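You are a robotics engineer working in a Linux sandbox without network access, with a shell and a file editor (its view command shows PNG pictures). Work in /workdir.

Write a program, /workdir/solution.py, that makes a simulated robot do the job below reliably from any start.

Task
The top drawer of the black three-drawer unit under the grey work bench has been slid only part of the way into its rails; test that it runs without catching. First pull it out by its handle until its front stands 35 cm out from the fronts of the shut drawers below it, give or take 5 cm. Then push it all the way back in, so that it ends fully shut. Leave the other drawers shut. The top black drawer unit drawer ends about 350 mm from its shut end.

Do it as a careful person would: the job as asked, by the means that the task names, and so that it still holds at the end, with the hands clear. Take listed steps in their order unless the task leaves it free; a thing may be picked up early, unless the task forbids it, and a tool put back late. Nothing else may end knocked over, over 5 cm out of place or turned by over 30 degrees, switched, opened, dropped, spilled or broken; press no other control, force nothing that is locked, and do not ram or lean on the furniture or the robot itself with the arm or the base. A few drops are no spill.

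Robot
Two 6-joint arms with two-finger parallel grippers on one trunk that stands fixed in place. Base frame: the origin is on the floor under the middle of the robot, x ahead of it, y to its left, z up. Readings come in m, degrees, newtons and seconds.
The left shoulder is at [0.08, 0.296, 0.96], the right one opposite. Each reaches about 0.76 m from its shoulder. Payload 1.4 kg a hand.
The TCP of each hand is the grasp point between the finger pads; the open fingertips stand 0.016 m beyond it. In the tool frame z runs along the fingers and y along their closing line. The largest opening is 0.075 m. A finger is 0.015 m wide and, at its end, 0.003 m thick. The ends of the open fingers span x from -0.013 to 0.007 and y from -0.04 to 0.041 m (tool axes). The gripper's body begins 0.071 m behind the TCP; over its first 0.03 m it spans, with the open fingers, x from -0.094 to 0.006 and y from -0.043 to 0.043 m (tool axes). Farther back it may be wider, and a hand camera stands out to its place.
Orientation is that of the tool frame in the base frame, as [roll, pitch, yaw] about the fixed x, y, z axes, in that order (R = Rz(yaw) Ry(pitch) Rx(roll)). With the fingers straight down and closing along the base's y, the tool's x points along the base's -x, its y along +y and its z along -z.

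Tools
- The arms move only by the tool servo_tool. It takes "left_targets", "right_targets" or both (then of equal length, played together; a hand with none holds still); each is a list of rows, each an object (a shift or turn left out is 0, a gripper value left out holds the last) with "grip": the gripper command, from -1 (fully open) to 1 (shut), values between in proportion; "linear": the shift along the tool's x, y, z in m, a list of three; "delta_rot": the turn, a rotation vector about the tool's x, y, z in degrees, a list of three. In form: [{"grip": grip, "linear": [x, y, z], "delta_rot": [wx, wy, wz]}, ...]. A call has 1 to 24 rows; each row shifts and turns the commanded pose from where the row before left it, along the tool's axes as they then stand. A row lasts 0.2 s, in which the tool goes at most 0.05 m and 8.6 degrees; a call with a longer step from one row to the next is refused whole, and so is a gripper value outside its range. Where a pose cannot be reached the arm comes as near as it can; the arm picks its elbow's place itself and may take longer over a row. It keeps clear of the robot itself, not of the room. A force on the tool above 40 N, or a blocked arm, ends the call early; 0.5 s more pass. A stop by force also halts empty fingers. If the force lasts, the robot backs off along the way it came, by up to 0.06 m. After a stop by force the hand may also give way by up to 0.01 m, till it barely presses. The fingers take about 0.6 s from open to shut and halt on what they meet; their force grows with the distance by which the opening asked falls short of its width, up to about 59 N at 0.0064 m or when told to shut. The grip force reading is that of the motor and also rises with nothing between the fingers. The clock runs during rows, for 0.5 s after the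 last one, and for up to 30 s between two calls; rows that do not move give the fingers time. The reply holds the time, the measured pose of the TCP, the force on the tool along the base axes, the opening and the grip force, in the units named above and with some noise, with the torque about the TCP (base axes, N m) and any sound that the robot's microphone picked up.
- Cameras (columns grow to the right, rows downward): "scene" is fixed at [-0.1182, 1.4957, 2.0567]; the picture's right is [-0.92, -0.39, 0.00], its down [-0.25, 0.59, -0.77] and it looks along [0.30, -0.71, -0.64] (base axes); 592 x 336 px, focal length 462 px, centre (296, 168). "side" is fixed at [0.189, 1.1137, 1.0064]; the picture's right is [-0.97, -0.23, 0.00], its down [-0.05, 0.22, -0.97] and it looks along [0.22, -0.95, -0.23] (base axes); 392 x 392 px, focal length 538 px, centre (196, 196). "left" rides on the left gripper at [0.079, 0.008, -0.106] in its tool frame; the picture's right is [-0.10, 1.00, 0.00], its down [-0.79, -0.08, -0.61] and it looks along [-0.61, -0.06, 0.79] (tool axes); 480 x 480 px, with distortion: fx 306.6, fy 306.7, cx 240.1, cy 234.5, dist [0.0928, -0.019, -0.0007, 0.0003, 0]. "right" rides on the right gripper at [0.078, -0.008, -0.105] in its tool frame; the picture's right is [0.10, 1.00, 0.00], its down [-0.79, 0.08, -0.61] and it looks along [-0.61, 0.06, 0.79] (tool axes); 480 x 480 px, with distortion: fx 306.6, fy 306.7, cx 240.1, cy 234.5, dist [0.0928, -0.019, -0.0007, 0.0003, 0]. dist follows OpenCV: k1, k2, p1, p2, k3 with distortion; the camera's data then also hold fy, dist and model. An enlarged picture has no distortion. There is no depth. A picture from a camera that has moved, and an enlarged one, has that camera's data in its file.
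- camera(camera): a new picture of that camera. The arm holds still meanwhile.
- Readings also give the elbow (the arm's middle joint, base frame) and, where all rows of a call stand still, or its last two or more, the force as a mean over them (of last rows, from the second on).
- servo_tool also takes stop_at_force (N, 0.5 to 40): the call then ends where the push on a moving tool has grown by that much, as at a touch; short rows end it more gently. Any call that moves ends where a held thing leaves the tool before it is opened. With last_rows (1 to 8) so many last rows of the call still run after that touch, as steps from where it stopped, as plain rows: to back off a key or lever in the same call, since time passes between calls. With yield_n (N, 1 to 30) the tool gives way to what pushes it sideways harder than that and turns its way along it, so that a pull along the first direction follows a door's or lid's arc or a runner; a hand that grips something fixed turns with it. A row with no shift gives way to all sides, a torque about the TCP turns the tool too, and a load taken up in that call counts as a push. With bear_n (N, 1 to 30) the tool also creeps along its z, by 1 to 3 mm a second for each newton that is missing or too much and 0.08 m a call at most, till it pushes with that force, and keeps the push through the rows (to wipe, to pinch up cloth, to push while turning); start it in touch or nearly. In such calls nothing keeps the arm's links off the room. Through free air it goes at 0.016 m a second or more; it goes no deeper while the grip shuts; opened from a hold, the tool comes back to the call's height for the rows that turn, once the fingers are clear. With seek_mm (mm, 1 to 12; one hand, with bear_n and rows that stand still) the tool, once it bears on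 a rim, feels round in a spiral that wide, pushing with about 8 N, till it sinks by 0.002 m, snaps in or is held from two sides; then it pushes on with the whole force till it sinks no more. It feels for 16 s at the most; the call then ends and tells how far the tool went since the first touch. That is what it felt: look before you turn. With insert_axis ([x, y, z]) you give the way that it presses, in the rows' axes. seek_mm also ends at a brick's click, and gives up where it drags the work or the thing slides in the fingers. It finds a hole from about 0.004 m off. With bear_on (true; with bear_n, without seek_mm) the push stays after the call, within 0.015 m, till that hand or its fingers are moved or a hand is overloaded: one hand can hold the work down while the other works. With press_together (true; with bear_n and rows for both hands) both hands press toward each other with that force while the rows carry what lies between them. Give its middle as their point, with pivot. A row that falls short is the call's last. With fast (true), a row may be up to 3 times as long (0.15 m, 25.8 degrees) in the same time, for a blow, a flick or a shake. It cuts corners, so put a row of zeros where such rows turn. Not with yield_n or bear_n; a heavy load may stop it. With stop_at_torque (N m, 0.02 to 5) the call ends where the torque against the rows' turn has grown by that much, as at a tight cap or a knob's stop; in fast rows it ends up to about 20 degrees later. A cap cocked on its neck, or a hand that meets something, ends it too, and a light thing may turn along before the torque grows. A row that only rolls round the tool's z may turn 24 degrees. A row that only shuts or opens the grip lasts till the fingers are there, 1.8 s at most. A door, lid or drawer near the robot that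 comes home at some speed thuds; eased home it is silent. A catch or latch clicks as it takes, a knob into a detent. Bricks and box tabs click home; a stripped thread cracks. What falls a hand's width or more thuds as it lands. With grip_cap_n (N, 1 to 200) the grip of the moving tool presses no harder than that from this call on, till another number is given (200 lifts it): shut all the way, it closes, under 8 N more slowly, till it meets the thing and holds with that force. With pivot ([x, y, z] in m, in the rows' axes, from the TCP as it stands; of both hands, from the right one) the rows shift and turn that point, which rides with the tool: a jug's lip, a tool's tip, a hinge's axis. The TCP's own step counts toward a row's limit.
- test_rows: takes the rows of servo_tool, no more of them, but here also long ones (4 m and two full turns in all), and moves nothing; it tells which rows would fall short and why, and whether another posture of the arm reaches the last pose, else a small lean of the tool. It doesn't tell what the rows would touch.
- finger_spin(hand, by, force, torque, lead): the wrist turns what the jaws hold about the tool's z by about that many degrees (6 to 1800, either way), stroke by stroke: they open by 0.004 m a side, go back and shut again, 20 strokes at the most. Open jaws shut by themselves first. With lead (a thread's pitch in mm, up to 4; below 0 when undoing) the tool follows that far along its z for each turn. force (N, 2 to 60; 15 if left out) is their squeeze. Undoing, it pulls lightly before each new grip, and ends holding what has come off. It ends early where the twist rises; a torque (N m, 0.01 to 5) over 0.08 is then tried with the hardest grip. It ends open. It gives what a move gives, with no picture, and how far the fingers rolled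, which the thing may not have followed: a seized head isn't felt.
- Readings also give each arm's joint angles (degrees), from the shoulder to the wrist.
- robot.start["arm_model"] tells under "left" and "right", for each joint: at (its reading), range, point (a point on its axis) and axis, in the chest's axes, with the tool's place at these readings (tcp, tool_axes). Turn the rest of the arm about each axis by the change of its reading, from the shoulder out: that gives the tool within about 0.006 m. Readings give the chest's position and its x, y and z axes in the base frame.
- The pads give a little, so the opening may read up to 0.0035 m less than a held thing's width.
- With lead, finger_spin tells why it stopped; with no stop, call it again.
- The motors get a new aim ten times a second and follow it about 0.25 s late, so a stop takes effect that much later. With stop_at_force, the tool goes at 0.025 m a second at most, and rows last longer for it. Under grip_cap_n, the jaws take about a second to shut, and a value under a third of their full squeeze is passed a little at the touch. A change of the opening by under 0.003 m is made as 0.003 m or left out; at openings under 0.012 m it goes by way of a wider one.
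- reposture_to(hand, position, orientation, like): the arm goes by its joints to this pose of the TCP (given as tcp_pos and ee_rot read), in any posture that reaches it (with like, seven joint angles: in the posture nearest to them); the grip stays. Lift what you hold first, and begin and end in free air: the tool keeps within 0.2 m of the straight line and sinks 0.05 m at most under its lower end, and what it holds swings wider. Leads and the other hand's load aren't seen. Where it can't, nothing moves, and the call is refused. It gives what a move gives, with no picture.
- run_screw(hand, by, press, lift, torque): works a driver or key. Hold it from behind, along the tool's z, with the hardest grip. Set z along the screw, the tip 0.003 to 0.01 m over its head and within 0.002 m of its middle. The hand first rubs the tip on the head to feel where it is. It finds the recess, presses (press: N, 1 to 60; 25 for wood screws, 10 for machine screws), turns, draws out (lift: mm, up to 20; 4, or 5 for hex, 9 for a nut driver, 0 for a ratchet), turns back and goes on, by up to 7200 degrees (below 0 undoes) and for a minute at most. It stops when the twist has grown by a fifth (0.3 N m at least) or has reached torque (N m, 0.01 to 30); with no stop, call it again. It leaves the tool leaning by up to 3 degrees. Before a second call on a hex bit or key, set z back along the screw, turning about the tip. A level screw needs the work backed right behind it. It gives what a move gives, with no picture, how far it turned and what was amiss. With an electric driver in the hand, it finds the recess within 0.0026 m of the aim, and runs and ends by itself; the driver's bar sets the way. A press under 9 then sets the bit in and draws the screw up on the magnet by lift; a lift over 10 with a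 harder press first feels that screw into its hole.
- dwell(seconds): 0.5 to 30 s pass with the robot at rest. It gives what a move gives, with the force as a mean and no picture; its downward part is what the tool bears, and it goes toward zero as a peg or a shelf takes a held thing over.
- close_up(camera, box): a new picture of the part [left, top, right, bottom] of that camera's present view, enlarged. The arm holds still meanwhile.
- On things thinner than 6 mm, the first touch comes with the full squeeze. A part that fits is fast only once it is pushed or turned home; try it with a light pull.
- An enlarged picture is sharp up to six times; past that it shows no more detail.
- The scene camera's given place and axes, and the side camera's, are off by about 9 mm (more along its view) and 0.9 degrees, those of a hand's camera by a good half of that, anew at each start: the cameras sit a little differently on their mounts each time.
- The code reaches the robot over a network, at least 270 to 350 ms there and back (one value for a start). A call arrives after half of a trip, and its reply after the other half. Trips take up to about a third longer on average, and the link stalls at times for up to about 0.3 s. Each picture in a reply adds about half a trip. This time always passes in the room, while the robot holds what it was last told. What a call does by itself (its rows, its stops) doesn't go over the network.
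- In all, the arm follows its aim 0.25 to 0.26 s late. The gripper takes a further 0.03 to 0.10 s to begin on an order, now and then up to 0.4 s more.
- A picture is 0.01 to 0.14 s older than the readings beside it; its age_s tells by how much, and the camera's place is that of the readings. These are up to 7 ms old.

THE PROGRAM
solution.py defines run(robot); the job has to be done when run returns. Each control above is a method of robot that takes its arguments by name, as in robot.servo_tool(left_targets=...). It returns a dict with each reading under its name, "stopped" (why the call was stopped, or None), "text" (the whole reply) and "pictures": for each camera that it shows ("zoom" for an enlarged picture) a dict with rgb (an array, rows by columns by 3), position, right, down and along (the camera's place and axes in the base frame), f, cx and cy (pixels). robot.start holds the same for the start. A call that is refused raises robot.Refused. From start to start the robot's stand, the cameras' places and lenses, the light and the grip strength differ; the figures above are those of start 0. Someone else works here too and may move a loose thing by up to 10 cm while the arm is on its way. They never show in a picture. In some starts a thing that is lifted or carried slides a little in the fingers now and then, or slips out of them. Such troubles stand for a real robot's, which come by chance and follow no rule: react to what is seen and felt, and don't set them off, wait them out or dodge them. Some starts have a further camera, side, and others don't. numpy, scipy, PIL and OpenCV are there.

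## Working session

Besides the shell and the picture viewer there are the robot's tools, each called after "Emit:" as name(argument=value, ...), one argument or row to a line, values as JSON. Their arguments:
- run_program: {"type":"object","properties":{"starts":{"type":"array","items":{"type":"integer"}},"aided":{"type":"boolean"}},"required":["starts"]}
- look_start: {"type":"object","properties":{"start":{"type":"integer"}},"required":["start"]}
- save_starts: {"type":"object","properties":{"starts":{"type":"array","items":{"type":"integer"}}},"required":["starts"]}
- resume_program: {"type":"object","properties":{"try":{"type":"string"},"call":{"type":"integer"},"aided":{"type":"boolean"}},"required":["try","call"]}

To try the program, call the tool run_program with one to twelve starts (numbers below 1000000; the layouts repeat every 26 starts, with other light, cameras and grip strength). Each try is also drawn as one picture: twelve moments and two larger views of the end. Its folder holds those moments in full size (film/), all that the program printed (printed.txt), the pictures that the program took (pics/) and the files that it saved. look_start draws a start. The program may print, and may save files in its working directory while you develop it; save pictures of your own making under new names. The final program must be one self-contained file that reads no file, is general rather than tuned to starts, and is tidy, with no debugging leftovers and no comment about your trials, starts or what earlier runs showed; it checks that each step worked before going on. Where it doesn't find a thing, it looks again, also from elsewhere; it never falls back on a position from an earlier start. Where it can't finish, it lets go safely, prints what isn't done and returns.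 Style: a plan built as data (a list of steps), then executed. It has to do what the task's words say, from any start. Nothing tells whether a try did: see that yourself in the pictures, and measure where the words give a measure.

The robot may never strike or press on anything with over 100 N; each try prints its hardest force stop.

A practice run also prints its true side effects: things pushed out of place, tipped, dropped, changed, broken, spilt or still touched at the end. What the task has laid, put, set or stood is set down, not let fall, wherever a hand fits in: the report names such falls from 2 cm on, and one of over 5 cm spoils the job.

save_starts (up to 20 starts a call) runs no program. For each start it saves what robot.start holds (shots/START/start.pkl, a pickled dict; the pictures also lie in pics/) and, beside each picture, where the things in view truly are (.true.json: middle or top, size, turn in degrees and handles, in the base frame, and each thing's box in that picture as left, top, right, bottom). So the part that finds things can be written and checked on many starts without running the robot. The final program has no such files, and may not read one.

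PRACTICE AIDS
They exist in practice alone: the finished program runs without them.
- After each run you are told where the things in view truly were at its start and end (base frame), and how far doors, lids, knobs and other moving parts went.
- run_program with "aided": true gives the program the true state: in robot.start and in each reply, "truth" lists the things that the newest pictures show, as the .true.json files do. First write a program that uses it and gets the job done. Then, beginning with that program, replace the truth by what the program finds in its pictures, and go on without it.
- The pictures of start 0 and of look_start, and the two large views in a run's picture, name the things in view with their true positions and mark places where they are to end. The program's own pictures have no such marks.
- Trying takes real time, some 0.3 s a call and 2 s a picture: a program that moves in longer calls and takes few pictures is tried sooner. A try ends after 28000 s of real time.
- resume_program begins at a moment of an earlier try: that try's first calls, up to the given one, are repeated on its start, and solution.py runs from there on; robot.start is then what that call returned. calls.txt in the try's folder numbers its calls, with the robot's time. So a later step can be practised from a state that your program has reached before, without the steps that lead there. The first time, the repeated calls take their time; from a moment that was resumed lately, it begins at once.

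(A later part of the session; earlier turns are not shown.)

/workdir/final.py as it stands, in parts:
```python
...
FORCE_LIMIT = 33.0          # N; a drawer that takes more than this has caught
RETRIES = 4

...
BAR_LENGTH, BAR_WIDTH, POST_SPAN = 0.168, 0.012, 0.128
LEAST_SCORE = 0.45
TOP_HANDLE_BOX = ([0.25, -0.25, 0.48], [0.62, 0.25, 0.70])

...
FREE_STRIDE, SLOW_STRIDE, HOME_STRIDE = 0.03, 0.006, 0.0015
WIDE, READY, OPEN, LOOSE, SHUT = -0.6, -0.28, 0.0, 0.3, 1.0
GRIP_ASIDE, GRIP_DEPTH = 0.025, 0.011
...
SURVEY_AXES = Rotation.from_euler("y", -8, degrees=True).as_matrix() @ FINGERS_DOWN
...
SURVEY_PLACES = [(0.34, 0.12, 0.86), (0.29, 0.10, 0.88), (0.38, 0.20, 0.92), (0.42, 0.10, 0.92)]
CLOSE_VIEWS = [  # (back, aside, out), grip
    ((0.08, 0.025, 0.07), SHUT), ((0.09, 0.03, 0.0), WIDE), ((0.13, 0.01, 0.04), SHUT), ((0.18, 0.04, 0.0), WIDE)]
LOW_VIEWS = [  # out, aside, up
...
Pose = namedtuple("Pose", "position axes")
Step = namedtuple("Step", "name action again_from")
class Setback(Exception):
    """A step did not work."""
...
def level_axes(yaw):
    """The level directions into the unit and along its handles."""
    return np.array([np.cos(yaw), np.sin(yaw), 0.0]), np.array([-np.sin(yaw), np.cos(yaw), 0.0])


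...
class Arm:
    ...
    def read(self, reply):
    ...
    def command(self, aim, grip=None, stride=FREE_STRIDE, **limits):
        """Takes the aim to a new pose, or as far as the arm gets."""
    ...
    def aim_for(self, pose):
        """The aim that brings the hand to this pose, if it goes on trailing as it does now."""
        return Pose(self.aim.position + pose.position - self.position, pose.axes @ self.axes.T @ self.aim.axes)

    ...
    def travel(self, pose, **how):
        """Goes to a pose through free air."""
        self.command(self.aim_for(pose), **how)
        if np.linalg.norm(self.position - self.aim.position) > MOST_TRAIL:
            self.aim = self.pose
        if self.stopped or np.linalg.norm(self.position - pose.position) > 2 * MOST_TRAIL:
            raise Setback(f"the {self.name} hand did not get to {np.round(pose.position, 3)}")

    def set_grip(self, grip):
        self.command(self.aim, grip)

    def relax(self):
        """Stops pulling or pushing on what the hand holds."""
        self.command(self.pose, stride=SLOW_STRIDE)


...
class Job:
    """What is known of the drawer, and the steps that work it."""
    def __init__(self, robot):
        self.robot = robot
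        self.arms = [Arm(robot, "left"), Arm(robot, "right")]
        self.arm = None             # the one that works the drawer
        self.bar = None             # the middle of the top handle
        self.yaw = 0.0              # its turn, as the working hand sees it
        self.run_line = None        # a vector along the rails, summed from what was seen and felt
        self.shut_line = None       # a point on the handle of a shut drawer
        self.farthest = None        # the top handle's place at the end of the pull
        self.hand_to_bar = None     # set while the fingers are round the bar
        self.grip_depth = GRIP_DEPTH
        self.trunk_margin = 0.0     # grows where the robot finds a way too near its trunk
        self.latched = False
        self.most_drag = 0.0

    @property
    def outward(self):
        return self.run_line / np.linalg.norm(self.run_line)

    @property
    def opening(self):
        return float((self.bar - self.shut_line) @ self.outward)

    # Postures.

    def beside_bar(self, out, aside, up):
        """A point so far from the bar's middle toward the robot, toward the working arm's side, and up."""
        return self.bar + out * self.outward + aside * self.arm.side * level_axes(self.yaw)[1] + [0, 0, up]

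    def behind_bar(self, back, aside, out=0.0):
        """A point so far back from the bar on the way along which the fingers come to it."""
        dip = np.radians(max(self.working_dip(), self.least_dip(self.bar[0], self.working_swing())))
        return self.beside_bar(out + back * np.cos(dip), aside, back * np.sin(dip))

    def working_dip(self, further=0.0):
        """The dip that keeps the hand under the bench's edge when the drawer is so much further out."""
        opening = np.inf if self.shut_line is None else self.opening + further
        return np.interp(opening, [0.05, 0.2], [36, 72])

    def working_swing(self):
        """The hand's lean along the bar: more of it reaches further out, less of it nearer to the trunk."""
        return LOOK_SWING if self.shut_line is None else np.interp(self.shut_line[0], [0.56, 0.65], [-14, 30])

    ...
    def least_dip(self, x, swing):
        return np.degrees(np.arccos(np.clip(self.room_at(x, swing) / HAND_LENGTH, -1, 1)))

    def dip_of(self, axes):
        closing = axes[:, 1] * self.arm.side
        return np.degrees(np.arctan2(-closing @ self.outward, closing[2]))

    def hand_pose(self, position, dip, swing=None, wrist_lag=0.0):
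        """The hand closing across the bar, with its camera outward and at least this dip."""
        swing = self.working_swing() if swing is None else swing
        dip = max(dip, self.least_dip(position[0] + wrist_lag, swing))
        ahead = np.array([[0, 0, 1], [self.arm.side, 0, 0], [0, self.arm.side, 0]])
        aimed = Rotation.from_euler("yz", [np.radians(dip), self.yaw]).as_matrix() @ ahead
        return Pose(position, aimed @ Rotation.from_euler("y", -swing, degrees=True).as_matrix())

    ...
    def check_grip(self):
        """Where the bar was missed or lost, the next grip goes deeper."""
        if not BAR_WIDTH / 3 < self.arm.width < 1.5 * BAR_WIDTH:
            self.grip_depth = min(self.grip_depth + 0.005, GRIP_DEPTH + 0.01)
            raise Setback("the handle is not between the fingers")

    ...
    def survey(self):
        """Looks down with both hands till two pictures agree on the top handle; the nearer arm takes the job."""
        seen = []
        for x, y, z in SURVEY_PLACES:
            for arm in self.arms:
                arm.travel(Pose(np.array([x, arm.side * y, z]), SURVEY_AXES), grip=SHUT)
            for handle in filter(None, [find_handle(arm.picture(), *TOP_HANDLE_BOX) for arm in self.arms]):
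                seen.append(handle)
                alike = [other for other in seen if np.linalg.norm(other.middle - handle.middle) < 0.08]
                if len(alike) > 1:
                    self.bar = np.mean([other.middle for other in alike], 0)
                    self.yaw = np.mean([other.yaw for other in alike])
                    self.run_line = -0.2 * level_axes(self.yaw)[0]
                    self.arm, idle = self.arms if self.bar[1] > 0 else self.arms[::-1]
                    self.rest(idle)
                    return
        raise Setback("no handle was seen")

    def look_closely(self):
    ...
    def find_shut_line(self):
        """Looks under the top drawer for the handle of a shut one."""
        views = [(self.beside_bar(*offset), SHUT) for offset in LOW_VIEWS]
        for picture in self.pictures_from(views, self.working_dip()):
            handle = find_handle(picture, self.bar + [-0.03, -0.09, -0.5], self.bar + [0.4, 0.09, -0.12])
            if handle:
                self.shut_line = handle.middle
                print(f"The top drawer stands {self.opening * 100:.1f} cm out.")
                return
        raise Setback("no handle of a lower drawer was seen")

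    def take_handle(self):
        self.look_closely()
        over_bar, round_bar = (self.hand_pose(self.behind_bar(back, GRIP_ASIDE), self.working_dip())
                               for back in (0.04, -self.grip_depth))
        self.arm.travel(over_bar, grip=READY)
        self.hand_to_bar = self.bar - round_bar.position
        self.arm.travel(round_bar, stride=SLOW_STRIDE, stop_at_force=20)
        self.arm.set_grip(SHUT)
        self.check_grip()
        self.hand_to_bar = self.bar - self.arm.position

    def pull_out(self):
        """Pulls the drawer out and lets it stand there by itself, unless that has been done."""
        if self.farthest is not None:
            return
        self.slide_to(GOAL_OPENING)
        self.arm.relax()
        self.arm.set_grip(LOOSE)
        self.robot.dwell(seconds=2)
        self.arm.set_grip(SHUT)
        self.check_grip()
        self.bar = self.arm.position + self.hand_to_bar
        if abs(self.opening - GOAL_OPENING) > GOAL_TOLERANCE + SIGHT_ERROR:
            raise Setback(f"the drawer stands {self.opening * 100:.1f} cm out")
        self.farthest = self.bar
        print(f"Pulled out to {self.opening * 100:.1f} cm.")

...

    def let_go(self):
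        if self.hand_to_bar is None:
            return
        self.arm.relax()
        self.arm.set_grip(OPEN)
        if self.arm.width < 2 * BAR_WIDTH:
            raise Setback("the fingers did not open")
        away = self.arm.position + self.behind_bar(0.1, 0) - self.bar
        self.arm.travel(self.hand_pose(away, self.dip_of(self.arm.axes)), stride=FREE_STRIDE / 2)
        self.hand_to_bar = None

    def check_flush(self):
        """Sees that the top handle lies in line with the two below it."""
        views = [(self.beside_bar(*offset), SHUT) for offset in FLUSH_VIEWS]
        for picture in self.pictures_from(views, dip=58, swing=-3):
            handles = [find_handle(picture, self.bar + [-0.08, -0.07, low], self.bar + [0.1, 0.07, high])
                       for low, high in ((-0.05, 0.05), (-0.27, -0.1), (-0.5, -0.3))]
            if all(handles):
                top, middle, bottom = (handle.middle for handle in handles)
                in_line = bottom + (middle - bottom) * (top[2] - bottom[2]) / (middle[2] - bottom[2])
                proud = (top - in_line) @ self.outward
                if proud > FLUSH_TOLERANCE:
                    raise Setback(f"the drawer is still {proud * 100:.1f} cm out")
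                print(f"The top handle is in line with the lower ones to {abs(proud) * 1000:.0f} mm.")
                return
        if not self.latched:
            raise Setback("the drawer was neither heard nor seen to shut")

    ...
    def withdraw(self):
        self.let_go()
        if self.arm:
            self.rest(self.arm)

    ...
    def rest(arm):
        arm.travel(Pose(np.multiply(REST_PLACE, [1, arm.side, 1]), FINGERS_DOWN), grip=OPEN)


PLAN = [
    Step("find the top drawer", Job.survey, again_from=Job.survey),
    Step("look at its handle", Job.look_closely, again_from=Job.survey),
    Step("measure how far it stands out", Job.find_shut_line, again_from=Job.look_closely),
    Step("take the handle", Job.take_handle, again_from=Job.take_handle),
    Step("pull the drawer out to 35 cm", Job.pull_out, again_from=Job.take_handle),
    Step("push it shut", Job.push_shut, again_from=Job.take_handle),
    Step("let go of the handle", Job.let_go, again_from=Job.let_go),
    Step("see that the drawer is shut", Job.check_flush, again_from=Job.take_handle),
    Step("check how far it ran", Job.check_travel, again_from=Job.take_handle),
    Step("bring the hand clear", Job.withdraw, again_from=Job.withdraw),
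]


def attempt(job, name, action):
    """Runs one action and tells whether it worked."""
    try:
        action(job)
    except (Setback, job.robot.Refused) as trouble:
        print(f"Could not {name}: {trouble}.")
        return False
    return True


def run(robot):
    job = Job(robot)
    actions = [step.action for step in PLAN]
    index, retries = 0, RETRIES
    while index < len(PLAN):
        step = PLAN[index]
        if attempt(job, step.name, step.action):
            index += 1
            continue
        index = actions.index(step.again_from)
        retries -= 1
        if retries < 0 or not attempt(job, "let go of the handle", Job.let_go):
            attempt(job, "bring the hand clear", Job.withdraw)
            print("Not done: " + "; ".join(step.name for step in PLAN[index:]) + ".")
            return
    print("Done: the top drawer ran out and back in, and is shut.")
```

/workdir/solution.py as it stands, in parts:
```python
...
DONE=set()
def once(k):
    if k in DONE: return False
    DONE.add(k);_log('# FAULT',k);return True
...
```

View /tmp/a.png

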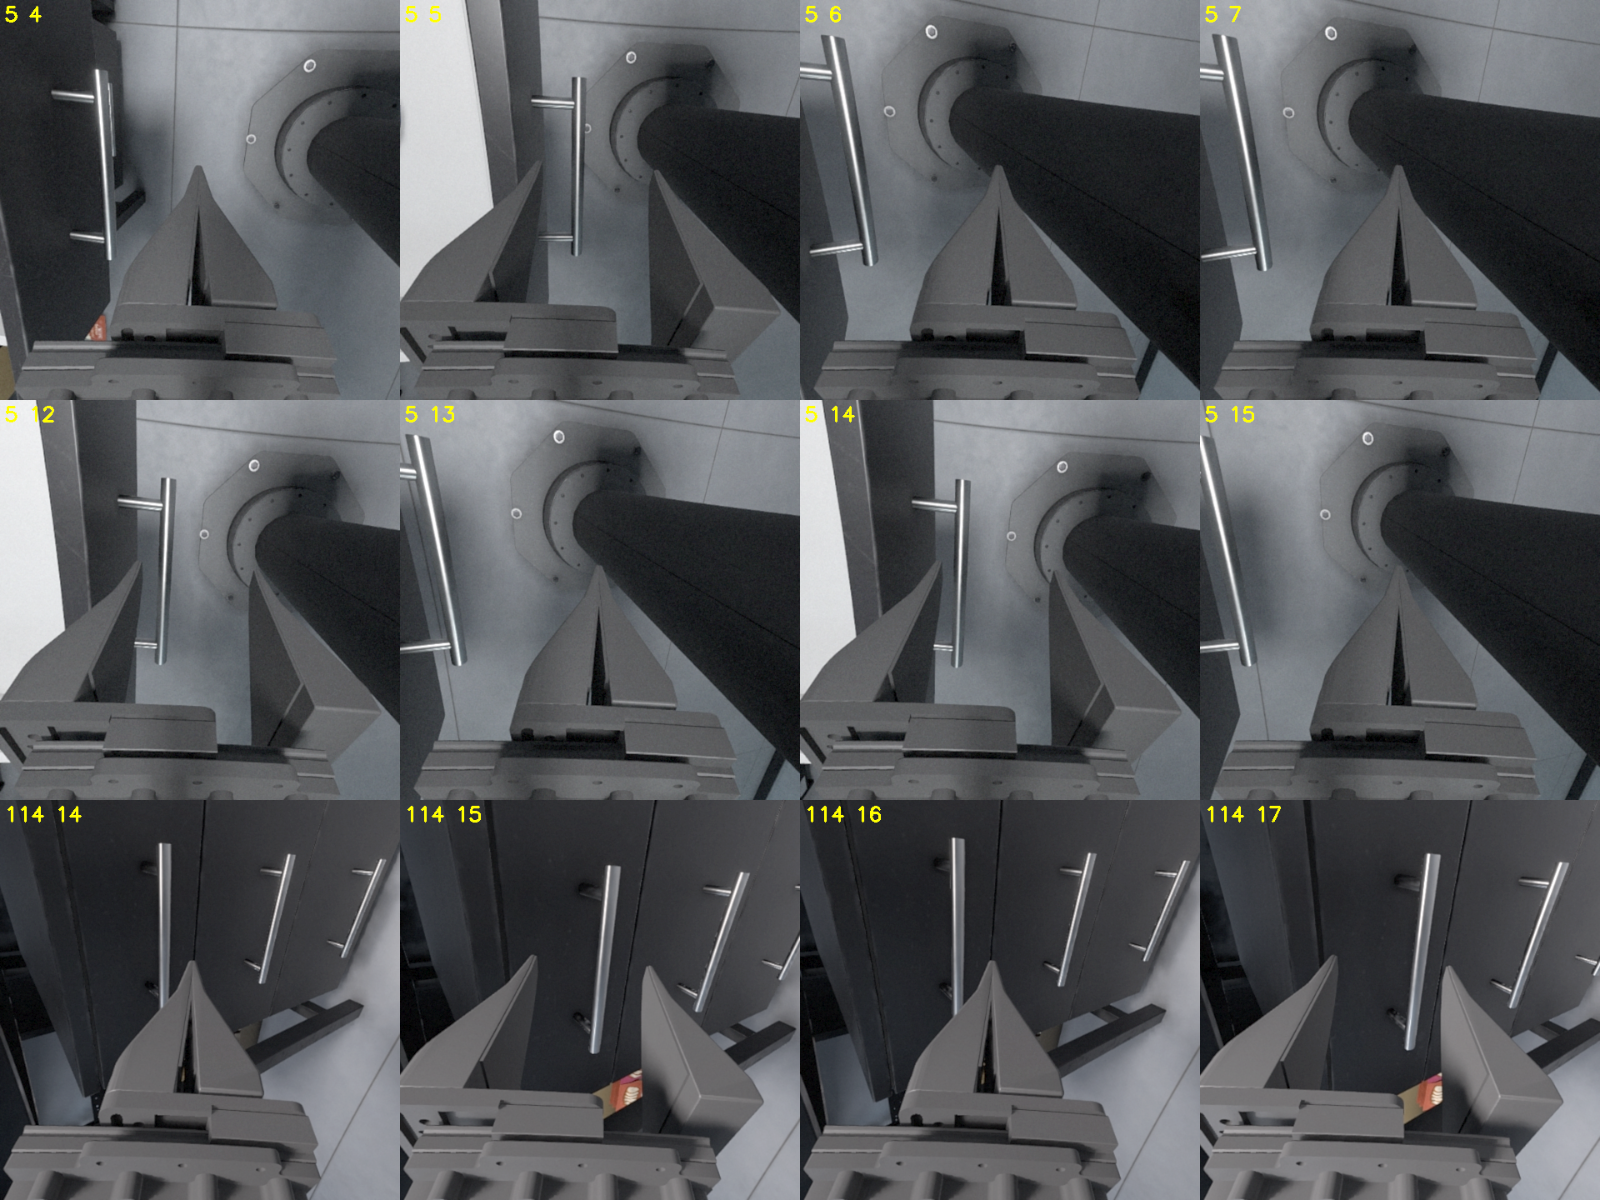

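```bash
cd /workdir && python3 - <<'E'
s=open('final.py').read()
def rep(a,b):
    global s
    assert s.count(a)==1,(s.count(a),a)
    s=s.replace(a,b)
rep("TOP_HANDLE_BOX = ([0.25, -0.25, 0.48], [0.62, 0.25, 0.70])","TOP_HANDLE_BOX = ([0.19, -0.25, 0.48], [0.70, 0.25, 0.70])")
rep("RETRIES = 4","RETRIES = 6")
rep("-0.6, -0.28, 0.0, 0.3, 1.0","-0.6, -0.28, 0.0, 0.25, 1.0")
rep("""    ((0.08, 0.025, 0.07), SHUT), ((0.09, 0.03, 0.0), WIDE), ((0.13, 0.01, 0.04), SHUT), ((0.18, 0.04, 0.0), WIDE)]""",
"""    ((0.08, 0.025, 0.07), SHUT), ((0.09, 0.03, -0.01), WIDE), ((0.085, 0.025, 0.035), SHUT),
    ((0.13, 0.01, 0.08), SHUT), ((0.18, 0.04, 0.0), WIDE)]""")
rep("""        self.grip_depth = GRIP_DEPTH
""","""        self.grip_depth = GRIP_DEPTH
        self.grip_shift = 0.0       # along the fingers' closing line, from the bar as seen to the bar as felt
""")
rep("""    # Postures.
""","""    @property
    def holding(self):
        return BAR_WIDTH / 3 < self.arm.width < 1.5 * BAR_WIDTH

    # Postures.
""")
rep("if not BAR_WIDTH / 3 < self.arm.width < 1.5 * BAR_WIDTH:","if not self.holding:")
rep("""    def dip_of(self, axes):""","""    def widest_grip(self):
        \"\"\"The more upright the hand has to be, the less room its inner finger has beside the drawer's front.\"\"\"
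        return float(np.interp(self.least_dip(self.bar[0], self.working_swing()), [64, 80], [READY, LOOSE]))

    def dip_of(self, axes):""")
rep("""                    self.run_line = -0.2 * level_axes(self.yaw)[0]
                    self.arm, idle = self.arms if self.bar[1] > 0 else self.arms[::-1]
                    self.rest(idle)
""","""                    if self.shut_line is None:
                        self.run_line = -0.2 * level_axes(self.yaw)[0]
                        self.arm, self.idle_arm = self.arms if self.bar[1] > 0 else self.arms[::-1]
                    self.rest(self.idle_arm)
""")
rep("""        self.bar = None   ""","""        self.idle_arm = None
        self.bar = None   """)
rep("""        \"\"\"Looks under the top drawer for the handle of a shut one.\"\"\"
""","""        \"\"\"Looks under the top drawer for the handle of a shut one, unless that is known.\"\"\"
        if self.shut_line is not None:
            return
""")
a=s.index("    def take_handle(self):");b=s.index("    def pull_out(self):")
s=s[:a]+'''    def take_handle(self):
        """Grips the bar. A finger that glances off it is pushed away from it, which mends the next aim."""
        closing = self.hand_pose(self.bar, self.working_dip()).axes[:, 1]
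        over_bar, round_bar = (
            self.hand_pose(self.behind_bar(back, GRIP_ASIDE) + self.grip_shift * closing, self.working_dip())
            for back in (0.04, -self.grip_depth))
        self.arm.travel(over_bar, grip=self.widest_grip())
        self.hand_to_bar = self.bar - round_bar.position
        self.arm.command(self.arm.aim_for(round_bar), stride=SLOW_STRIDE, stop_at_force=20)
        shortfall = round_bar.position - self.arm.position
        self.grip_shift += shortfall @ closing / 2
        if shortfall @ round_bar.axes[:, 2] > self.grip_depth + BAR_WIDTH / 2:
            raise Setback("the fingers met something on their way to the handle")
        self.arm.set_grip(SHUT)
        self.check_grip()
        self.hand_to_bar = self.bar - self.arm.position
        self.grip_shift = -self.hand_to_bar @ closing

'''+s[b:]
a=s.index("    def let_go(self):");b=s.index("    def check_flush(self):")
s=s[:a]+'''    def let_go(self):
        if self.hand_to_bar is None:
            return
        self.arm.relax()
        if self.holding:
            self.arm.set_grip(max(OPEN, self.widest_grip()))
        if self.holding:
            raise Setback("the fingers did not open")
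        away = self.arm.position + self.behind_bar(0.1, 0) - self.bar
        self.arm.command(self.hand_pose(away, self.dip_of(self.arm.axes)), stride=FREE_STRIDE / 2)
        if np.linalg.norm(self.arm.position - away) > 0.05:
            raise Setback("the hand did not come away")
        self.hand_to_bar = None

'''+s[b:]
a=s.index("PLAN = [");b=s.index("def attempt(")
s=s[:a]+'''PLAN = [
    Step("find the top drawer", Job.survey, again_from="find the top drawer"),
    Step("look at its handle", Job.look_closely, again_from="find the top drawer"),
    Step("measure how far it stands out", Job.find_shut_line, again_from="look at its handle"),
    Step("aim at the handle", Job.look_closely, again_from="find the top drawer"),
    Step("take the handle", Job.take_handle, again_from="aim at the handle"),
    Step("pull the drawer out to 35 cm", Job.pull_out, again_from="aim at the handle"),
    Step("push it shut", Job.push_shut, again_from="aim at the handle"),
    Step("let go of the handle", Job.let_go, again_from="let go of the handle"),
    Step("see that the drawer is shut", Job.check_flush, again_from="aim at the handle"),
    Step("check how far it ran", Job.check_travel, again_from="aim at the handle"),
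    Step("bring the hand clear", Job.withdraw, again_from="bring the hand clear"),
]


'''+s[b:]
a=s.index("def run(robot):")
s=s[:a]+'''def run(robot):
    job = Job(robot)
    names = [step.name for step in PLAN]
    index, retries = 0, RETRIES
    while index < len(PLAN):
        step = PLAN[index]
        if attempt(job, step.name, step.action):
            index += 1
        elif retries and attempt(job, "let go of the handle", Job.let_go):
            index, retries = names.index(step.again_from), retries - 1
        else:
            attempt(job, "bring the hand clear", Job.withdraw)
            print("Not done: " + "; ".join(names[index:]) + ".")
            return
    print("Done: the top drawer ran out and back in, and is shut.")
'''
open('final.py','w').write(s)
for f in('dbg.txt','faults.txt'):
    t=open(f).read().replace('PLAN[8]','PLAN[9]').replace('PLAN[7]','PLAN[8]');open(f,'w').write(t)
E
cat >> faults.txt <<'E'
def _l2(j):
    if 'mid' in DONE and once('look'): raise Setback('test look')
    Job.look_closely(j)
PLAN[3]=PLAN[3]._replace(action=_l2)
E
cat final.py dbg.txt faults.txt > solution.py; python3 -c "import solution"
```

```text
(no output)
```

Emit:
run_program(
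  starts=[102,107,111,7,114,5],
)

```text
start 102: the program ran to its end; ended at 91 s after 65 calls; force stops 0; side effects: none; picture: runs/015_start102/film.png
truly, at the start (base frame, m): top black drawer unit drawer middle [0.614, -0.03, 0.571], slid to 0.2 (shut 0.0, open 0.485); masking tape middle [0.578, -0.08, 0.565], turned -90.0 degrees
truly, at the end (base frame, m): top black drawer unit drawer middle [0.721, -0.03, 0.571], slid to 0.0933 (shut 0.0, open 0.485)
truly, parts that move: top black drawer unit drawer slides from 0 (shut) to 485 (open) mm: 200 at the start, 93.3 to 331.1 on the way, 93.3 at the end; middle black drawer unit drawer slides from 0 (shut) to 485 (open) mm: 0 at the start, 0 to 0 on the way, 0 at the end
The top drawer stands 20.1 cm out.
Pulled out to 33.4 cm.
Could not push it shut: test far.
Could not push it shut: test mid.
Could not aim at the handle: test look.
Could not find the top drawer: the right hand did not get to [ 0.34 -0.12  0.86].
Could not find the top drawer: the left hand did not get to [0.34 0.12 0.86].
Could not find the top drawer: the left hand did not get to [0.34 0.12 0.86].
Could not find the top drawer: the left hand did not get to [0.34 0.12 0.86].
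Could not find the top drawer: the left hand did not get to [0.34 0.12 0.86].
Could not find the top drawer: the left hand did not get to [0.34 0.12 0.86].
Could not find the top drawer: the left hand did not get to [0.34 0.12 0.86].
Could not find the top drawer: the left hand did not get to [0.34 0.12 0.86].
Not done: find the top drawer; look at its handle; measure how far it stands out; aim at the handle; take the handle; pull the drawer out to 35 cm; push it shut; let go of the handle; see that the drawer is shut; check how far it ran; bring the hand clear.

start 107: the program ran to its end; ended at 255 s after 168 calls; force stops 0; side effects: none; picture: runs/015_start107/film.png
truly, at the start (base frame, m): top black drawer unit drawer middle [0.714, 0.02, 0.571], slid to 0.2 (shut 0.0, open 0.485); masking tape middle [0.678, -0.03, 0.565], turned -90.0 degrees
truly, at the end (base frame, m): top black drawer unit drawer middle [0.914, 0.02, 0.571], slid to 0.0001 (shut 0.0, open 0.485)
truly, parts that move: top black drawer unit drawer slides from 0 (shut) to 485 (open) mm: 200 at the start, -0 to 356.7 on the way, 0.1 at the end; middle black drawer unit drawer slides from 0 (shut) to 485 (open) mm: 0 at the start, 0 to 0 on the way, 0 at the end
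The top drawer stands 20.9 cm out.
Pulled out to 34.6 cm.
Could not push it shut: test far.
Could not push it shut: test mid.
Could not aim at the handle: test look.
The top handle is in line with the lower ones to 4 mm.
Could not see that the drawer is shut: test flush.
Could not take the handle: the handle is not between the fingers.
The top handle is in line with the lower ones to 3 mm.
Could not check how far it ran: the drawer had stood 24.6 cm out.
Pulled out to 35.4 cm.
The top handle is in line with the lower ones to 3 mm.
The drawer ran 35.6 cm to its stop; it took about 11 N at most.
Done: the top drawer ran out and back in, and is shut.

start 111: the program ran to its end; ended at 234 s after 166 calls; force stops 1, the hardest at 41 N; side effects: none; picture: runs/015_start111/film.png
truly, at the start (base frame, m): top black drawer unit drawer middle [0.664, 0.02, 0.571], slid to 0.2 (shut 0.0, open 0.485); masking tape middle [0.628, -0.03, 0.565], turned -90.0 degrees
truly, at the end (base frame, m): top black drawer unit drawer middle [0.864, 0.02, 0.571], slid to 0.0001 (shut 0.0, open 0.485)
truly, parts that move: top black drawer unit drawer slides from 0 (shut) to 485 (open) mm: 200 at the start, -0 to 346.8 on the way, 0.1 at the end; middle black drawer unit drawer slides from 0 (shut) to 485 (open) mm: 0 at the start, 0 to 0 on the way, 0 at the end
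The top drawer stands 19.8 cm out.
Pulled out to 34.9 cm.
Could not push it shut: test far.
Could not push it shut: test mid.
Could not aim at the handle: test look.
The top handle is in line with the lower ones to 6 mm.
Could not see that the drawer is shut: test flush.
The top handle is in line with the lower ones to 7 mm.
Could not check how far it ran: the drawer had stood 26.4 cm out.
Pulled out to 34.7 cm.
The top handle is in line with the lower ones to 7 mm.
The drawer ran 34.8 cm to its stop; it took about 10 N at most.
Done: the top drawer ran out and back in, and is shut.

start 7: the program ran to its end; ended at 248 s after 174 calls; force stops 0; side effects: none; picture: runs/015_start7/film.png
truly, at the start (base frame, m): top black drawer unit drawer middle [0.664, 0.02, 0.571], slid to 0.2 (shut 0.0, open 0.485); masking tape middle [0.628, -0.03, 0.565], turned -90.0 degrees
truly, at the end (base frame, m): top black drawer unit drawer middle [0.864, 0.02, 0.571], slid to 0.0005 (shut 0.0, open 0.485)
truly, parts that move: top black drawer unit drawer slides from 0 (shut) to 485 (open) mm: 200 at the start, -0 to 348.7 on the way, 0.5 at the end; middle black drawer unit drawer slides from 0 (shut) to 485 (open) mm: 0 at the start, 0 to 0 on the way, 0 at the end
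The top drawer stands 19.8 cm out.
Pulled out to 34.7 cm.
Could not push it shut: test far.
Could not push it shut: test mid.
Could not aim at the handle: test look.
The top handle is in line with the lower ones to 7 mm.
Could not see that the drawer is shut: test flush.
The top handle is in line with the lower ones to 7 mm.
Could not check how far it ran: the drawer had stood 26.3 cm out.
Could not pull the drawer out to 35 cm: the drawer did not run on from -0 cm out.
Pulled out to 34.9 cm.
The top handle is in line with the lower ones to 6 mm.
The drawer ran 35.5 cm to its stop; it took about 12 N at most.
Done: the top drawer ran out and back in, and is shut.

start 114: the program ran to its end; ended at 249 s after 168 calls; force stops 0; side effects: none; picture: runs/015_start114/film.png
truly, at the start (base frame, m): top black drawer unit drawer middle [0.614, -0.03, 0.571], slid to 0.2 (shut 0.0, open 0.485); masking tape middle [0.578, -0.08, 0.565], turned -90.0 degrees
truly, at the end (base frame, m): top black drawer unit drawer middle [0.814, -0.03, 0.571], slid to 0.0 (shut 0.0, open 0.485)
truly, parts that move: top black drawer unit drawer slides from 0 (shut) to 485 (open) mm: 200 at the start, -0 to 337.1 on the way, 0 at the end; middle black drawer unit drawer slides from 0 (shut) to 485 (open) mm: 0 at the start, 0 to 0 on the way, 0 at the end
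The top drawer stands 19.9 cm out.
Pulled out to 34.0 cm.
Could not push it shut: test far.
Could not push it shut: test mid.
Could not aim at the handle: test look.
The top handle is in line with the lower ones to 3 mm.
Could not see that the drawer is shut: test flush.
The top handle is in line with the lower ones to 1 mm.
Could not check how far it ran: the drawer had stood 26.2 cm out.
Pulled out to 34.4 cm.
The top handle is in line with the lower ones to 6 mm.
The drawer ran 34.6 cm to its stop; it took about 9 N at most.
Done: the top drawer ran out and back in, and is shut.

start 5: the program ran to its end; ended at 102 s after 69 calls; force stops 0; side effects: none; picture: runs/015_start5/film.png
truly, at the start (base frame, m): top black drawer unit drawer middle [0.614, -0.03, 0.571], slid to 0.2 (shut 0.0, open 0.485); masking tape middle [0.578, -0.08, 0.565], turned -90.0 degrees
truly, at the end (base frame, m): top black drawer unit drawer middle [0.723, -0.03, 0.571], slid to 0.0909 (shut 0.0, open 0.485); masking tape middle [0.687, -0.08, 0.565], turned -90.0 degrees
truly, parts that move: top black drawer unit drawer slides from 0 (shut) to 485 (open) mm: 200 at the start, 90.9 to 328.8 on the way, 90.9 at the end; middle black drawer unit drawer slides from 0 (shut) to 485 (open) mm: 0 at the start, 0 to 0 on the way, 0 at the end
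The top drawer stands 20.7 cm out.
Pulled out to 33.9 cm.
Could not push it shut: test far.
Could not take the handle: the fingers met something on their way to the handle.
Could not push it shut: test mid.
Could not aim at the handle: test look.
Could not find the top drawer: the right hand did not get to [ 0.34 -0.12  0.86].
Could not find the top drawer: the left hand did not get to [0.34 0.12 0.86].
Could not find the top drawer: the left hand did not get to [0.34 0.12 0.86].
Could not find the top drawer: the left hand did not get to [0.34 0.12 0.86].
Could not find the top drawer: the right hand did not get to [ 0.34 -0.12  0.86].
Could not find the top drawer: the left hand did not get to [0.34 0.12 0.86].
Could not find the top drawer: the left hand did not get to [0.34 0.12 0.86].
Could not bring the hand clear: the right hand did not get to [ 0.33 -0.33  0.92].
Not done: find the top drawer; look at its handle; measure how far it stands out; aim at the handle; take the handle; pull the drawer out to 35 cm; push it shut; let go of the handle; see that the drawer is shut; check how far it ran; bring the hand clear.
```

```bash
cd /workdir && for s in 102 5 114; do awk '/FAULT look/{f=1} f' runs/015_start$s/trace.txt | head -14 | cut -c1-480; echo; done; awk '/FAULT far/{f=1} f' runs/015_start5/trace.txt | head -18 | cut -c1-200; head -5 runs/015_start5/trace.txt;  awk '/FAULT flush/{f=1} f' runs/015_start107/trace.txt | head -18 | cut -c1-200
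```

```text
# FAULT look
survey/travel 78.5 l [0.3407 0.1207 0.8646] err [-2.  1.  0.] [-0.2  0.4 -0.3] dip 115 F [-2.5  2.2  0.3] w 0.0 [ 31  20   0 107  46  94  30] 
survey/travel 80.5 r [ 0.3781 -0.0744  0.731 ] err [  37.   42. -136.] [-32.8 -11.4  51.1] dip 50 F [-0.2  1.2 -2.1] w 0.0 [ 50  50   0 100  22 124  -7] {'right hand out of reach, approached as far as the arm can': 'row 6 (row 6: the arm would meet the other arm; short by 0.016 m and 7.0 degrees)'}
survey/travel 81.5 l [0.3407 0.1207 0.8646] err [-1.  1.  5.] [-0.5  0.5 -1. ] dip 115 F [-3.   2.3 -0.7] w 0.0 [ 31  20   0 107  46  94  30] {'left hand out of reach, approached as far as the arm can': 'row 1 (row 1: the arm would meet the other arm; short by 0.004 m and 1.0 degrees)'}
survey/travel 82.5 l [0.3407 0.1207 0.8646] err [-1.  1.  5.] [-0.5  0.5 -1. ] dip 115 F [-2.2  2.5 -0.1] w 0.0 [ 31  20   0 107  46  94  30] {'left hand out of reach, approached as far as the arm can': 'row 1 (row 1: the arm would meet the other arm; short by 0.005 m and 1.0 degrees)'}
survey/travel 83.5 l [0.3407 0.1207 0.8646] err [-1.  1.  5.] [-0.5  0.5 -1. ] dip 115 F [-3.1  1.6  0.4] w 0.0 [ 31  20   0 107  46  94  30] {'left hand out of reach, approached as far as the arm can': 'row 1 (row 1: the arm would meet the other arm; short by 0.005 m and 1.0 degrees)'}
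survey/travel 84.5 l [0.3407 0.1207 0.8646] err [-1.  1.  5.] [-0.5  0.5 -1. ] dip 115 F [-2.6  1.  -0.2] w 0.0 [ 31  20   0 107  46  94  30] {'left hand out of reach, approached as far as the arm can': 'row 1 (row 1: the arm would meet the other arm; short by 0.004 m and 1.0 degrees)'}
survey/travel 85.5 l [0.3407 0.1207 0.8646] err [-1.  1.  5.] [-0.5  0.5 -1. ] dip 115 F [-2.8  0.8 -0.3] w 0.0 [ 31  20   0 107  46  94  30] {'left hand out of reach, approached as far as the arm can': 'row 1 (row 1: the arm would meet the other arm; short by 0.005 m and 1.0 degrees)'}
survey/travel 86.5 l [0.3407 0.1207 0.8646] err [-1.  1.  5.] [-0.5  0.5 -1. ] dip 115 F [-2.3  1.7  0. ] w 0.0 [ 31  20   0 107  46  94  30] {'left hand out of reach, approached as far as the arm can': 'row 1 (row 1: the arm would meet the other arm; short by 0.005 m and 1.0 degrees)'}
survey/travel 87.6 l [0.3407 0.1207 0.8646] err [-1.  1.  5.] [-0.5  0.5 -1. ] dip 115 F [-2.8  2.3 -0.4] w 0.0 [ 31  20   0 107  46  94  30] {'left hand out of reach, approached as far as the arm can': 'row 1 (row 1: the arm would meet the other arm; short by 0.005 m and 1.0 degrees)'}
rest/travel 90.6 r [ 0.3283 -0.3282  0.9214] err [-1. -1. -2.] [-0.2  0.8 -0.1] dip -90 F [-2.7  1.1 -3. ] w 0.0378 [ -5  11   0 106  63  90  -4] 

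# FAULT look
survey/travel 91.2 l [0.3385 0.1221 0.862 ] err [-2.  4. -1.] [-0.1  0.4 -0.1] dip 115 F [-4.3  3.8 -0.8] w 0.0 [ 31  20   0 108  45  94  30] 
survey/travel 92.4 r [ 0.3888 -0.0367  0.6658] err [  48.   86. -203.] [-43.9 -18.4  70. ] dip 46 F [ 1.2  2.3 -2.7] w 0.0 [ 56  67   0  93   8 133 -26] {'right hand out of reach, approached as far as the arm can': 'row 1 (row 1: the arm would meet the other arm; short by 0.006 m and 2.0 degrees)'}
survey/travel 93.5 l [0.3385 0.1219 0.862 ] err [-4.  6.  1.] [-0.3  0.5 -0.5] dip 115 F [-2.7  2.4  0.5] w 0.0 [ 31  20   0 108  45  94  30] {'left hand out of reach, approached as far as the arm can': 'row 1 (row 1: the arm would meet the other arm; short by 0.003 m and 0.0 degrees)'}
survey/travel 94.6 l [0.3385 0.1219 0.862 ] err [-4.  5.  1.] [-0.3  0.5 -0.5] dip 115 F [-3.1  2.8  0.6] w 0.0 [ 31  20   0 108  45  94  30] {'left hand out of reach, approached as far as the arm can': 'row 1 (row 1: the arm would meet the other arm; short by 0.003 m and 0.0 degrees)'}
survey/travel 95.8 l [0.3385 0.1219 0.862 ] err [-4.  5.  1.] [-0.3  0.5 -0.5] dip 115 F [-2.6  1.5  0.1] w 0.0 [ 31  20   0 108  45  94  30] {'left hand out of reach, approached as far as the arm can': 'row 1 (row 1: the arm would meet the other arm; short by 0.003 m and 0.0 degrees)'}
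survey/travel 97.0 l [0.3385 0.1219 0.862 ] err [-4.  5.  1.] [-0.3  0.5 -0.5] dip 115 F [-3.6  2.2  0. ] w 0.0 [ 31  20   0 108  45  94  30] 
survey/travel 98.0 r [ 0.3888 -0.0367  0.6657] err [  45.   84. -189.] [-42.  -17.6  66.1] dip 46 F [ 1.8  1.8 -2.4] w 0.0 [ 56  67   0  93   8 133 -26] {'right hand out of reach, approached as far as the arm can': 'row 1 (row 1: the arm would meet the other arm; short by 0.017 m and 7.0 degrees)'}
survey/travel 99.2 l [0.3385 0.1219 0.862 ] err [-5.  7.  3.] [-0.5  0.6 -1. ] dip 115 F [-2.5  3.   0.1] w 0.0 [ 31  20   0 108  45  94  30] {'left hand out of reach, approached as far as the arm can': 'row 1 (row 1: the arm would meet the other arm; short by 0.003 m and 0.0 degrees)'}
survey/travel 100.3 l [0.3385 0.1219 0.862 ] err [-5.  7.  3.] [-0.5  0.6 -1. ] dip 115 F [-2.3  1.6  0.6] w 0.0 [ 31  20   0 108  45  94  30] {'left hand out of reach, approached as far as the arm can': 'row 1 (row 1: the arm would meet the other arm; short by 0.003 m and 0.0 degrees)'}
rest/travel 101.4 r [ 0.3888 -0.0368  0.6657] err [  55.  294. -249.] [-37.4 -24.3  69. ] dip 46 F [ 0.7  1.7 -2.5] w 0.038 [ 56  67   0  93   8 133 -26] {'right hand out of reach, approached as far as the arm can': 'row 1 (row 1: the arm would meet the other arm; short by 0.029 m and 6.0 degrees)'}

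# FAULT look
survey/travel 84.0 l [0.3395 0.1224 0.8643] err [-2.  4.  1.] [-0.2  0.3 -0.1] dip 172 F [-5.   3.3 -0.6] w 0.0 [ 30  20   0 108  46  93  30] 
survey/travel 87.9 r [ 0.342  -0.1174  0.8629] err [ 2.  1. -3.] [-0.5  0.1  0.4] dip -8 F [-1.4 -0.1 -0.8] w 0.0 [ 32  21   0 106  47  95  31] 
  SEEN (array([ 0.4533, -0.0429,  0.5957]), -2.2, 0.74)
  SEEN (array([ 0.4404, -0.0475,  0.5796]), 1.0, 0.75)
rest/travel 92.1 l [0.33   0.3278 0.9179] err [-2.  2. -1.] [ 0.   0.2 -0.1] dip -0 F [-4.8 -0.8 -2.2] w 0.0381 [ -5  11   0 107  62  90  -5] 
pictures_from/travel 96.1 r [ 0.3267 -0.0706  0.6566] err [-1.  1.  1.] [ 0.2  0.6 -0.2] dip 55 F [-0.6 -2.3  3. ] w 0.0 [ 60  61   0 110   2 126 -28] 
  SEEN (array([ 0.4603, -0.0368,  0.5884]), 2.9, 0.75)
pictures_from/travel 98.3 r [ 0.3409 -0.0627  0.6515] err [-1. -0.  2.] [ 0.3  0.3 -0.4] dip 50 F [-2.  -3.1  4.2] w 0.0 [ 60  63   0 110  -6 129 -33] 
  SEEN (array([ 0.4602, -0.0362,  0.5884]), 2.7, 0.75)
take_handle/travel 100.7 r [ 0.4349 -0.06    0.6202] err [-1.  1.  4.] [-0.  -0.4 -0.4] dip 50 F [-3.4 -3.   4.9] w 0.0482 [ 48  73   0  97 -14 124 -49] 
attempt/take_handle 103.7 r [ 0.4652 -0.0574  0.5835] err [-3.  5.  9.] [-0.7 -0.5 -0.1] dip 51 F [-4.  -0.7  3.3] w 0.0482 [ 45  82   0  84 -12 122 -52] 
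take_handle/set_grip 105.2 r [ 0.4645 -0.0586  0.5792] err [-4.  4.  4.] [ 0.7  0.6 -0.4] dip 52 F [-4.3 -1.2  4. ] w 0.0106 [ 45  82   0  84 -12 121 -52] 
_s2/slide 108.4 r [ 0.5097 -0.0582  0.579 ] err [-9.  0. -0.] [-0.4  1.4 -0.7] dip 40 F [-6.7 -1.7  7.8] w 0.0103 [ 43  90   0  76 -23 128 -58] 

# FAULT far
let_go/relax 45.0 r [ 0.2185 -0.0381  0.5937] err [ 0. -0.  0.] [-0.  -0.1 -0.1] dip 89 F [0.7 1.4 0.5] w 0.0119 [ 65  73   0  91  29  97 -22] 
let_go/set_grip 46.3 r [ 0.217  -0.0386  0.5938] err [-1. -1.  0.] [-0.2  0.1 -0.2] dip 89 F [ 0.6  1.3 -1.4] w 0.0277 [ 66  73   0  91  29  96 -21] 
attempt/let_go 48.6 r [ 0.216  -0.0392  0.6898] err [ 2. -1. -4.] [-0.1 -0.2  0.4] dip 89 F [ 1.7  4.3 -3.9] w 0.0277 [ 65  56   0  99  38  96 -20] 
pictures_from/travel 50.4 r [ 0.2207 -0.0434  0.6936] err [-1. -2. -3.] [-0.6  0.5 -0. ] dip 88 F [ 1.2  6.1 -3. ] w 0.0598 [ 64  53   0 103  35  96 -20] 
  SEEN (array([ 0.2279, -0.0139,  0.5974]), -2.2, 0.59)
take_handle/travel 52.4 r [ 0.2253 -0.0369  0.6438] err [2. 0. 3.] [ 0.5  0.4 -0.9] dip 87 F [-1.4 -2.5  3.7] w 0.0277 [ 65  63   0  97  30  98 -21] 
attempt/take_handle 55.3 r [ 0.2226 -0.0438  0.6316] err [-1. -5. 49.] [-1.9  0.6 -0.5] dip 86 F [-0.6 -0.8  3.9] w 0.0277 [ 66  67   0  95  32 100 -21] {'stopped in row 9 (right hand)': "the force on
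let_go/relax 56.3 r [ 0.2231 -0.0433  0.6306] err [ 1.  1. -1.] [ 0.7 -0.3 -0. ] dip 86 F [0.4 1.  0.1] w 0.0277 [ 66  66   0  96  31 100 -21] 
attempt/let_go 58.7 r [ 0.2154 -0.0403  0.7236] err [ 0.  3. -7.] [ 1.9 -0.6  0.3] dip 89 F [ 0.4  2.5 -2.5] w 0.0277 [ 65  48   0 104  39  96 -22] 
pictures_from/travel 60.7 r [ 0.1553 -0.0332  0.6828] err [ 5.  6. -1.] [ 3.1 -1.2 -0.1] dip 109 F [-0.3 -2.1  3.1] w 0.0 [ 66  58   0 100  41  76 -26] 
  SEEN (array([ 0.2233, -0.0163,  0.5949]), -2.1, 0.65)
take_handle/travel 63.1 r [ 0.2124 -0.0402  0.6357] err [-1.  7. -0.] [2.6 0.1 0.7] dip 89 F [ 0.8  0.9 -1.1] w 0.0281 [ 66  65   0  97  31  96 -21] 
attempt/take_handle 66.1 r [ 0.2189 -0.0404  0.5857] err [-3.  8.  2.] [2.3 0.6 0.4] dip 88 F [-3.5 -2.5  4.6] w 0.0279 [ 66  75   0  91  27  97 -21] 
take_handle/set_grip 67.5 r [ 0.2199 -0.0395  0.5855] err [-2.  9.  2.] [2.4 0.3 0.4] dip 87 F [-1.4 -1.   4.2] w 0.0119 [ 66  75   0  91  27  98 -21] 
_s2/slide 70.8 r [ 0.2532 -0.0392  0.5863] err [-19.   2.   1.] [ 0.6  4.1 -1.2] dip 77 F [-2.7  3.4  2.5] w 0.0117 [ 64  75   0  91  22 107 -20] 
_s2/slide 74.1 r [ 0.2999 -0.0405  0.5867] err [-23.   0.   0.] [ 0.5  5.1 -1. ] dip 73 F [-5.6 -2.2  5.1] w 0.0117 [ 60  76   0  87  22 111 -24] 
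_s2/slide 77.3 r [ 0.3502 -0.0416  0.5874] err [-22.   1.   1.] [ 0.9  5.  -0.7] dip 72 F [-6.7 -2.3  6.2] w 0.0117 [ 54  79   0  80  23 112 -30] 
survey/travel 1.3 l [0.3424 0.1215 0.857 ] err [ 2.  2. -3.] [-0.3  0.4 -0.1] dip 155 F [ 4.2 -1.  -1.1] w 0.0 [ 30  21   0 108  45  94  30] 
survey/travel 2.9 r [ 0.3398 -0.1208  0.8566] err [-0. -1. -3.] [-0.1  0.6  0.1] dip 41 F [ 6.3  3.4 -0.8] w 0.0 [ 31  21   0 108  45  94  30] 
  SEEN (array([ 0.347 , -0.0377,  0.5951]), 0.9, 0.66)
  SEEN (array([ 0.3743, -0.0137,  0.6052]), -2.9, 0.68)
rest/travel 7.1 l [0.3271 0.3302 0.9196] err [-1.  2. -3.] [0.2 0.3 0.3] dip -39 F [-4.5 -1.5 -2.2] w 0.038 [ -5  10   0 107  62  90  -5] 
# FAULT flush
pictures_from/travel 129.7 l [0.511  0.0357 0.6687] err [3. 3. 4.] [-0.9  0.8 -0.4] dip 36 F [-0.7  1.4  2.2] w 0.0 [ 46  80   0  70   2 139 -43] 
  SEEN (array([0.6372, 0.0152, 0.6153]), 8.2, 0.46)
take_handle/travel 132.7 l [0.5953 0.0378 0.634 ] err [-0.  2.  3.] [-0.3  0.5  0. ] dip 35 F [-6.1  2.7  6.5] w 0.0475 [ 31  83   0  83 -46  94 -68] 
attempt/take_handle 135.6 l [0.6436 0.0348 0.6108] err [ 3. -3.  7.] [-0.9 -0.3  0.2] dip 35 F [-4.7  2.6  5.8] w 0.0475 [ 28  94   0  62 -36  91 -69] 
take_handle/set_grip 136.9 l [0.6416 0.0351 0.6058] err [ 1. -3.  2.] [-0.6  0.3 -0.4] dip 36 F [-8.6  2.1  6.1] w 0.0 [ 28  94   0  61 -36  90 -70] 
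let_go/relax 137.9 l [0.6416 0.0347 0.6061] err [ 0. -0.  0.] [-0.  -0.1 -0.1] dip 35 F [-5.8  1.4  3.9] w 0.0 [ 28  94   0  61 -36  90 -70] 
attempt/let_go 140.2 l [0.5583 0.0389 0.6569] err [-2.  5. -8.] [ 0.2  1.3 -0.6] dip 37 F [ 2.8 -0.6 -4.3] w 0.0 [ 33  75   0  98 -51  94 -67] 
pictures_from/travel 142.8 l [0.5043 0.0331 0.6732] err [3. 1. 3.] [-0.8  0.4 -0.5] dip 35 F [-3.8  6.8  4.6] w 0.0 [ 48  79   0  70   3 141 -41] 
  SEEN None
pictures_from/travel 145.6 l [0.5714 0.042  0.672 ] err [ 4. -1.  7.] [-0.7 -0.6  0. ] dip 35 F [-9.2  9.9  7. ] w 0.0598 [ 42  89   0  48  10 138 -48] 
  SEEN (array([0.6427, 0.0171, 0.6135]), 6.5, 0.59)
take_handle/travel 148.8 l [0.6048 0.039  0.6359] err [ 5. -3. 11.] [-0.8 -0.7 -0.2] dip 35 F [-0.3 -0.5  1.6] w 0.0479 [ 30  83   0  82 -45  90 -70] 
attempt/take_handle 152.1 l [0.6458 0.0429 0.5949] err [ 2. -2.  7.] [-0.8 -0.5 -0.1] dip 36 F [-6.   2.8  5. ] w 0.0479 [ 27  97   0  59 -35  88 -71] 
take_handle/set_grip 153.6 l [0.6488 0.0425 0.5985] err [ 5. -3. 10.] [-1.  -1.2  0. ] dip 35 F [-4.   0.9  2.8] w 0.0115 [ 27  97   0  58 -35  88 -71] 
_s2/slide 157.1 l [0.6494 0.0424 0.5994] err [-4. -0.  1.] [ 0.6 -1.4  0.6] dip 36 F [-1.9  0.5  0.7] w 0.0115 [ 27  97   0  58 -34  89 -71] {'stopped in row 10 (left hand)': "the force on the tool ch
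let_go/relax 158.2 l [0.6494 0.0423 0.5994] err [ 0. -0.  0.] [0. 0. 0.] dip 36 F [-1.6  0.8  1.6] w 0.0115 [ 27  97   0  58 -34  89 -71] 
let_go/set_grip 159.4 l [0.649  0.0413 0.599 ] err [-0. -1. -0.] [-0.2  0.1 -0.3] dip 36 F [-1.3 -0.4  0.9] w 0.0376 [ 27  97   0  58 -34  89 -71] 
```

```bash
cd /workdir && python3 - <<'E'
s=open('final.py').read()
def rep(a,b):
    global s
    assert s.count(a)==1,(s.count(a),a)
    s=s.replace(a,b)
rep("""        seen = []
        for x, y, z in SURVEY_PLACES:
            for arm in self.arms:
                arm.travel(Pose(np.array([x, arm.side * y, z]), SURVEY_AXES), grip=SHUT)
""","""        self.withdraw()
        seen = []
        for x, y, z in SURVEY_PLACES:
            for arm in self.arms:
                arm.command(Pose(np.array([x, arm.side * y, z]), SURVEY_AXES), grip=SHUT)
""")
open('final.py','w').write(s)
E
cat >> faults.txt <<'E'
_fh=find_handle;N=[0]
def find_handle(p,lo,hi):
    N[0]+=1;h=_fh(p,lo,hi)
    return None if N[0] in (1,2,3,4,5,6,9,10,11,13,14) else h
E
cat final.py dbg.txt faults.txt > solution.py; python3 -c "import solution"
```

```text
(no output)
```

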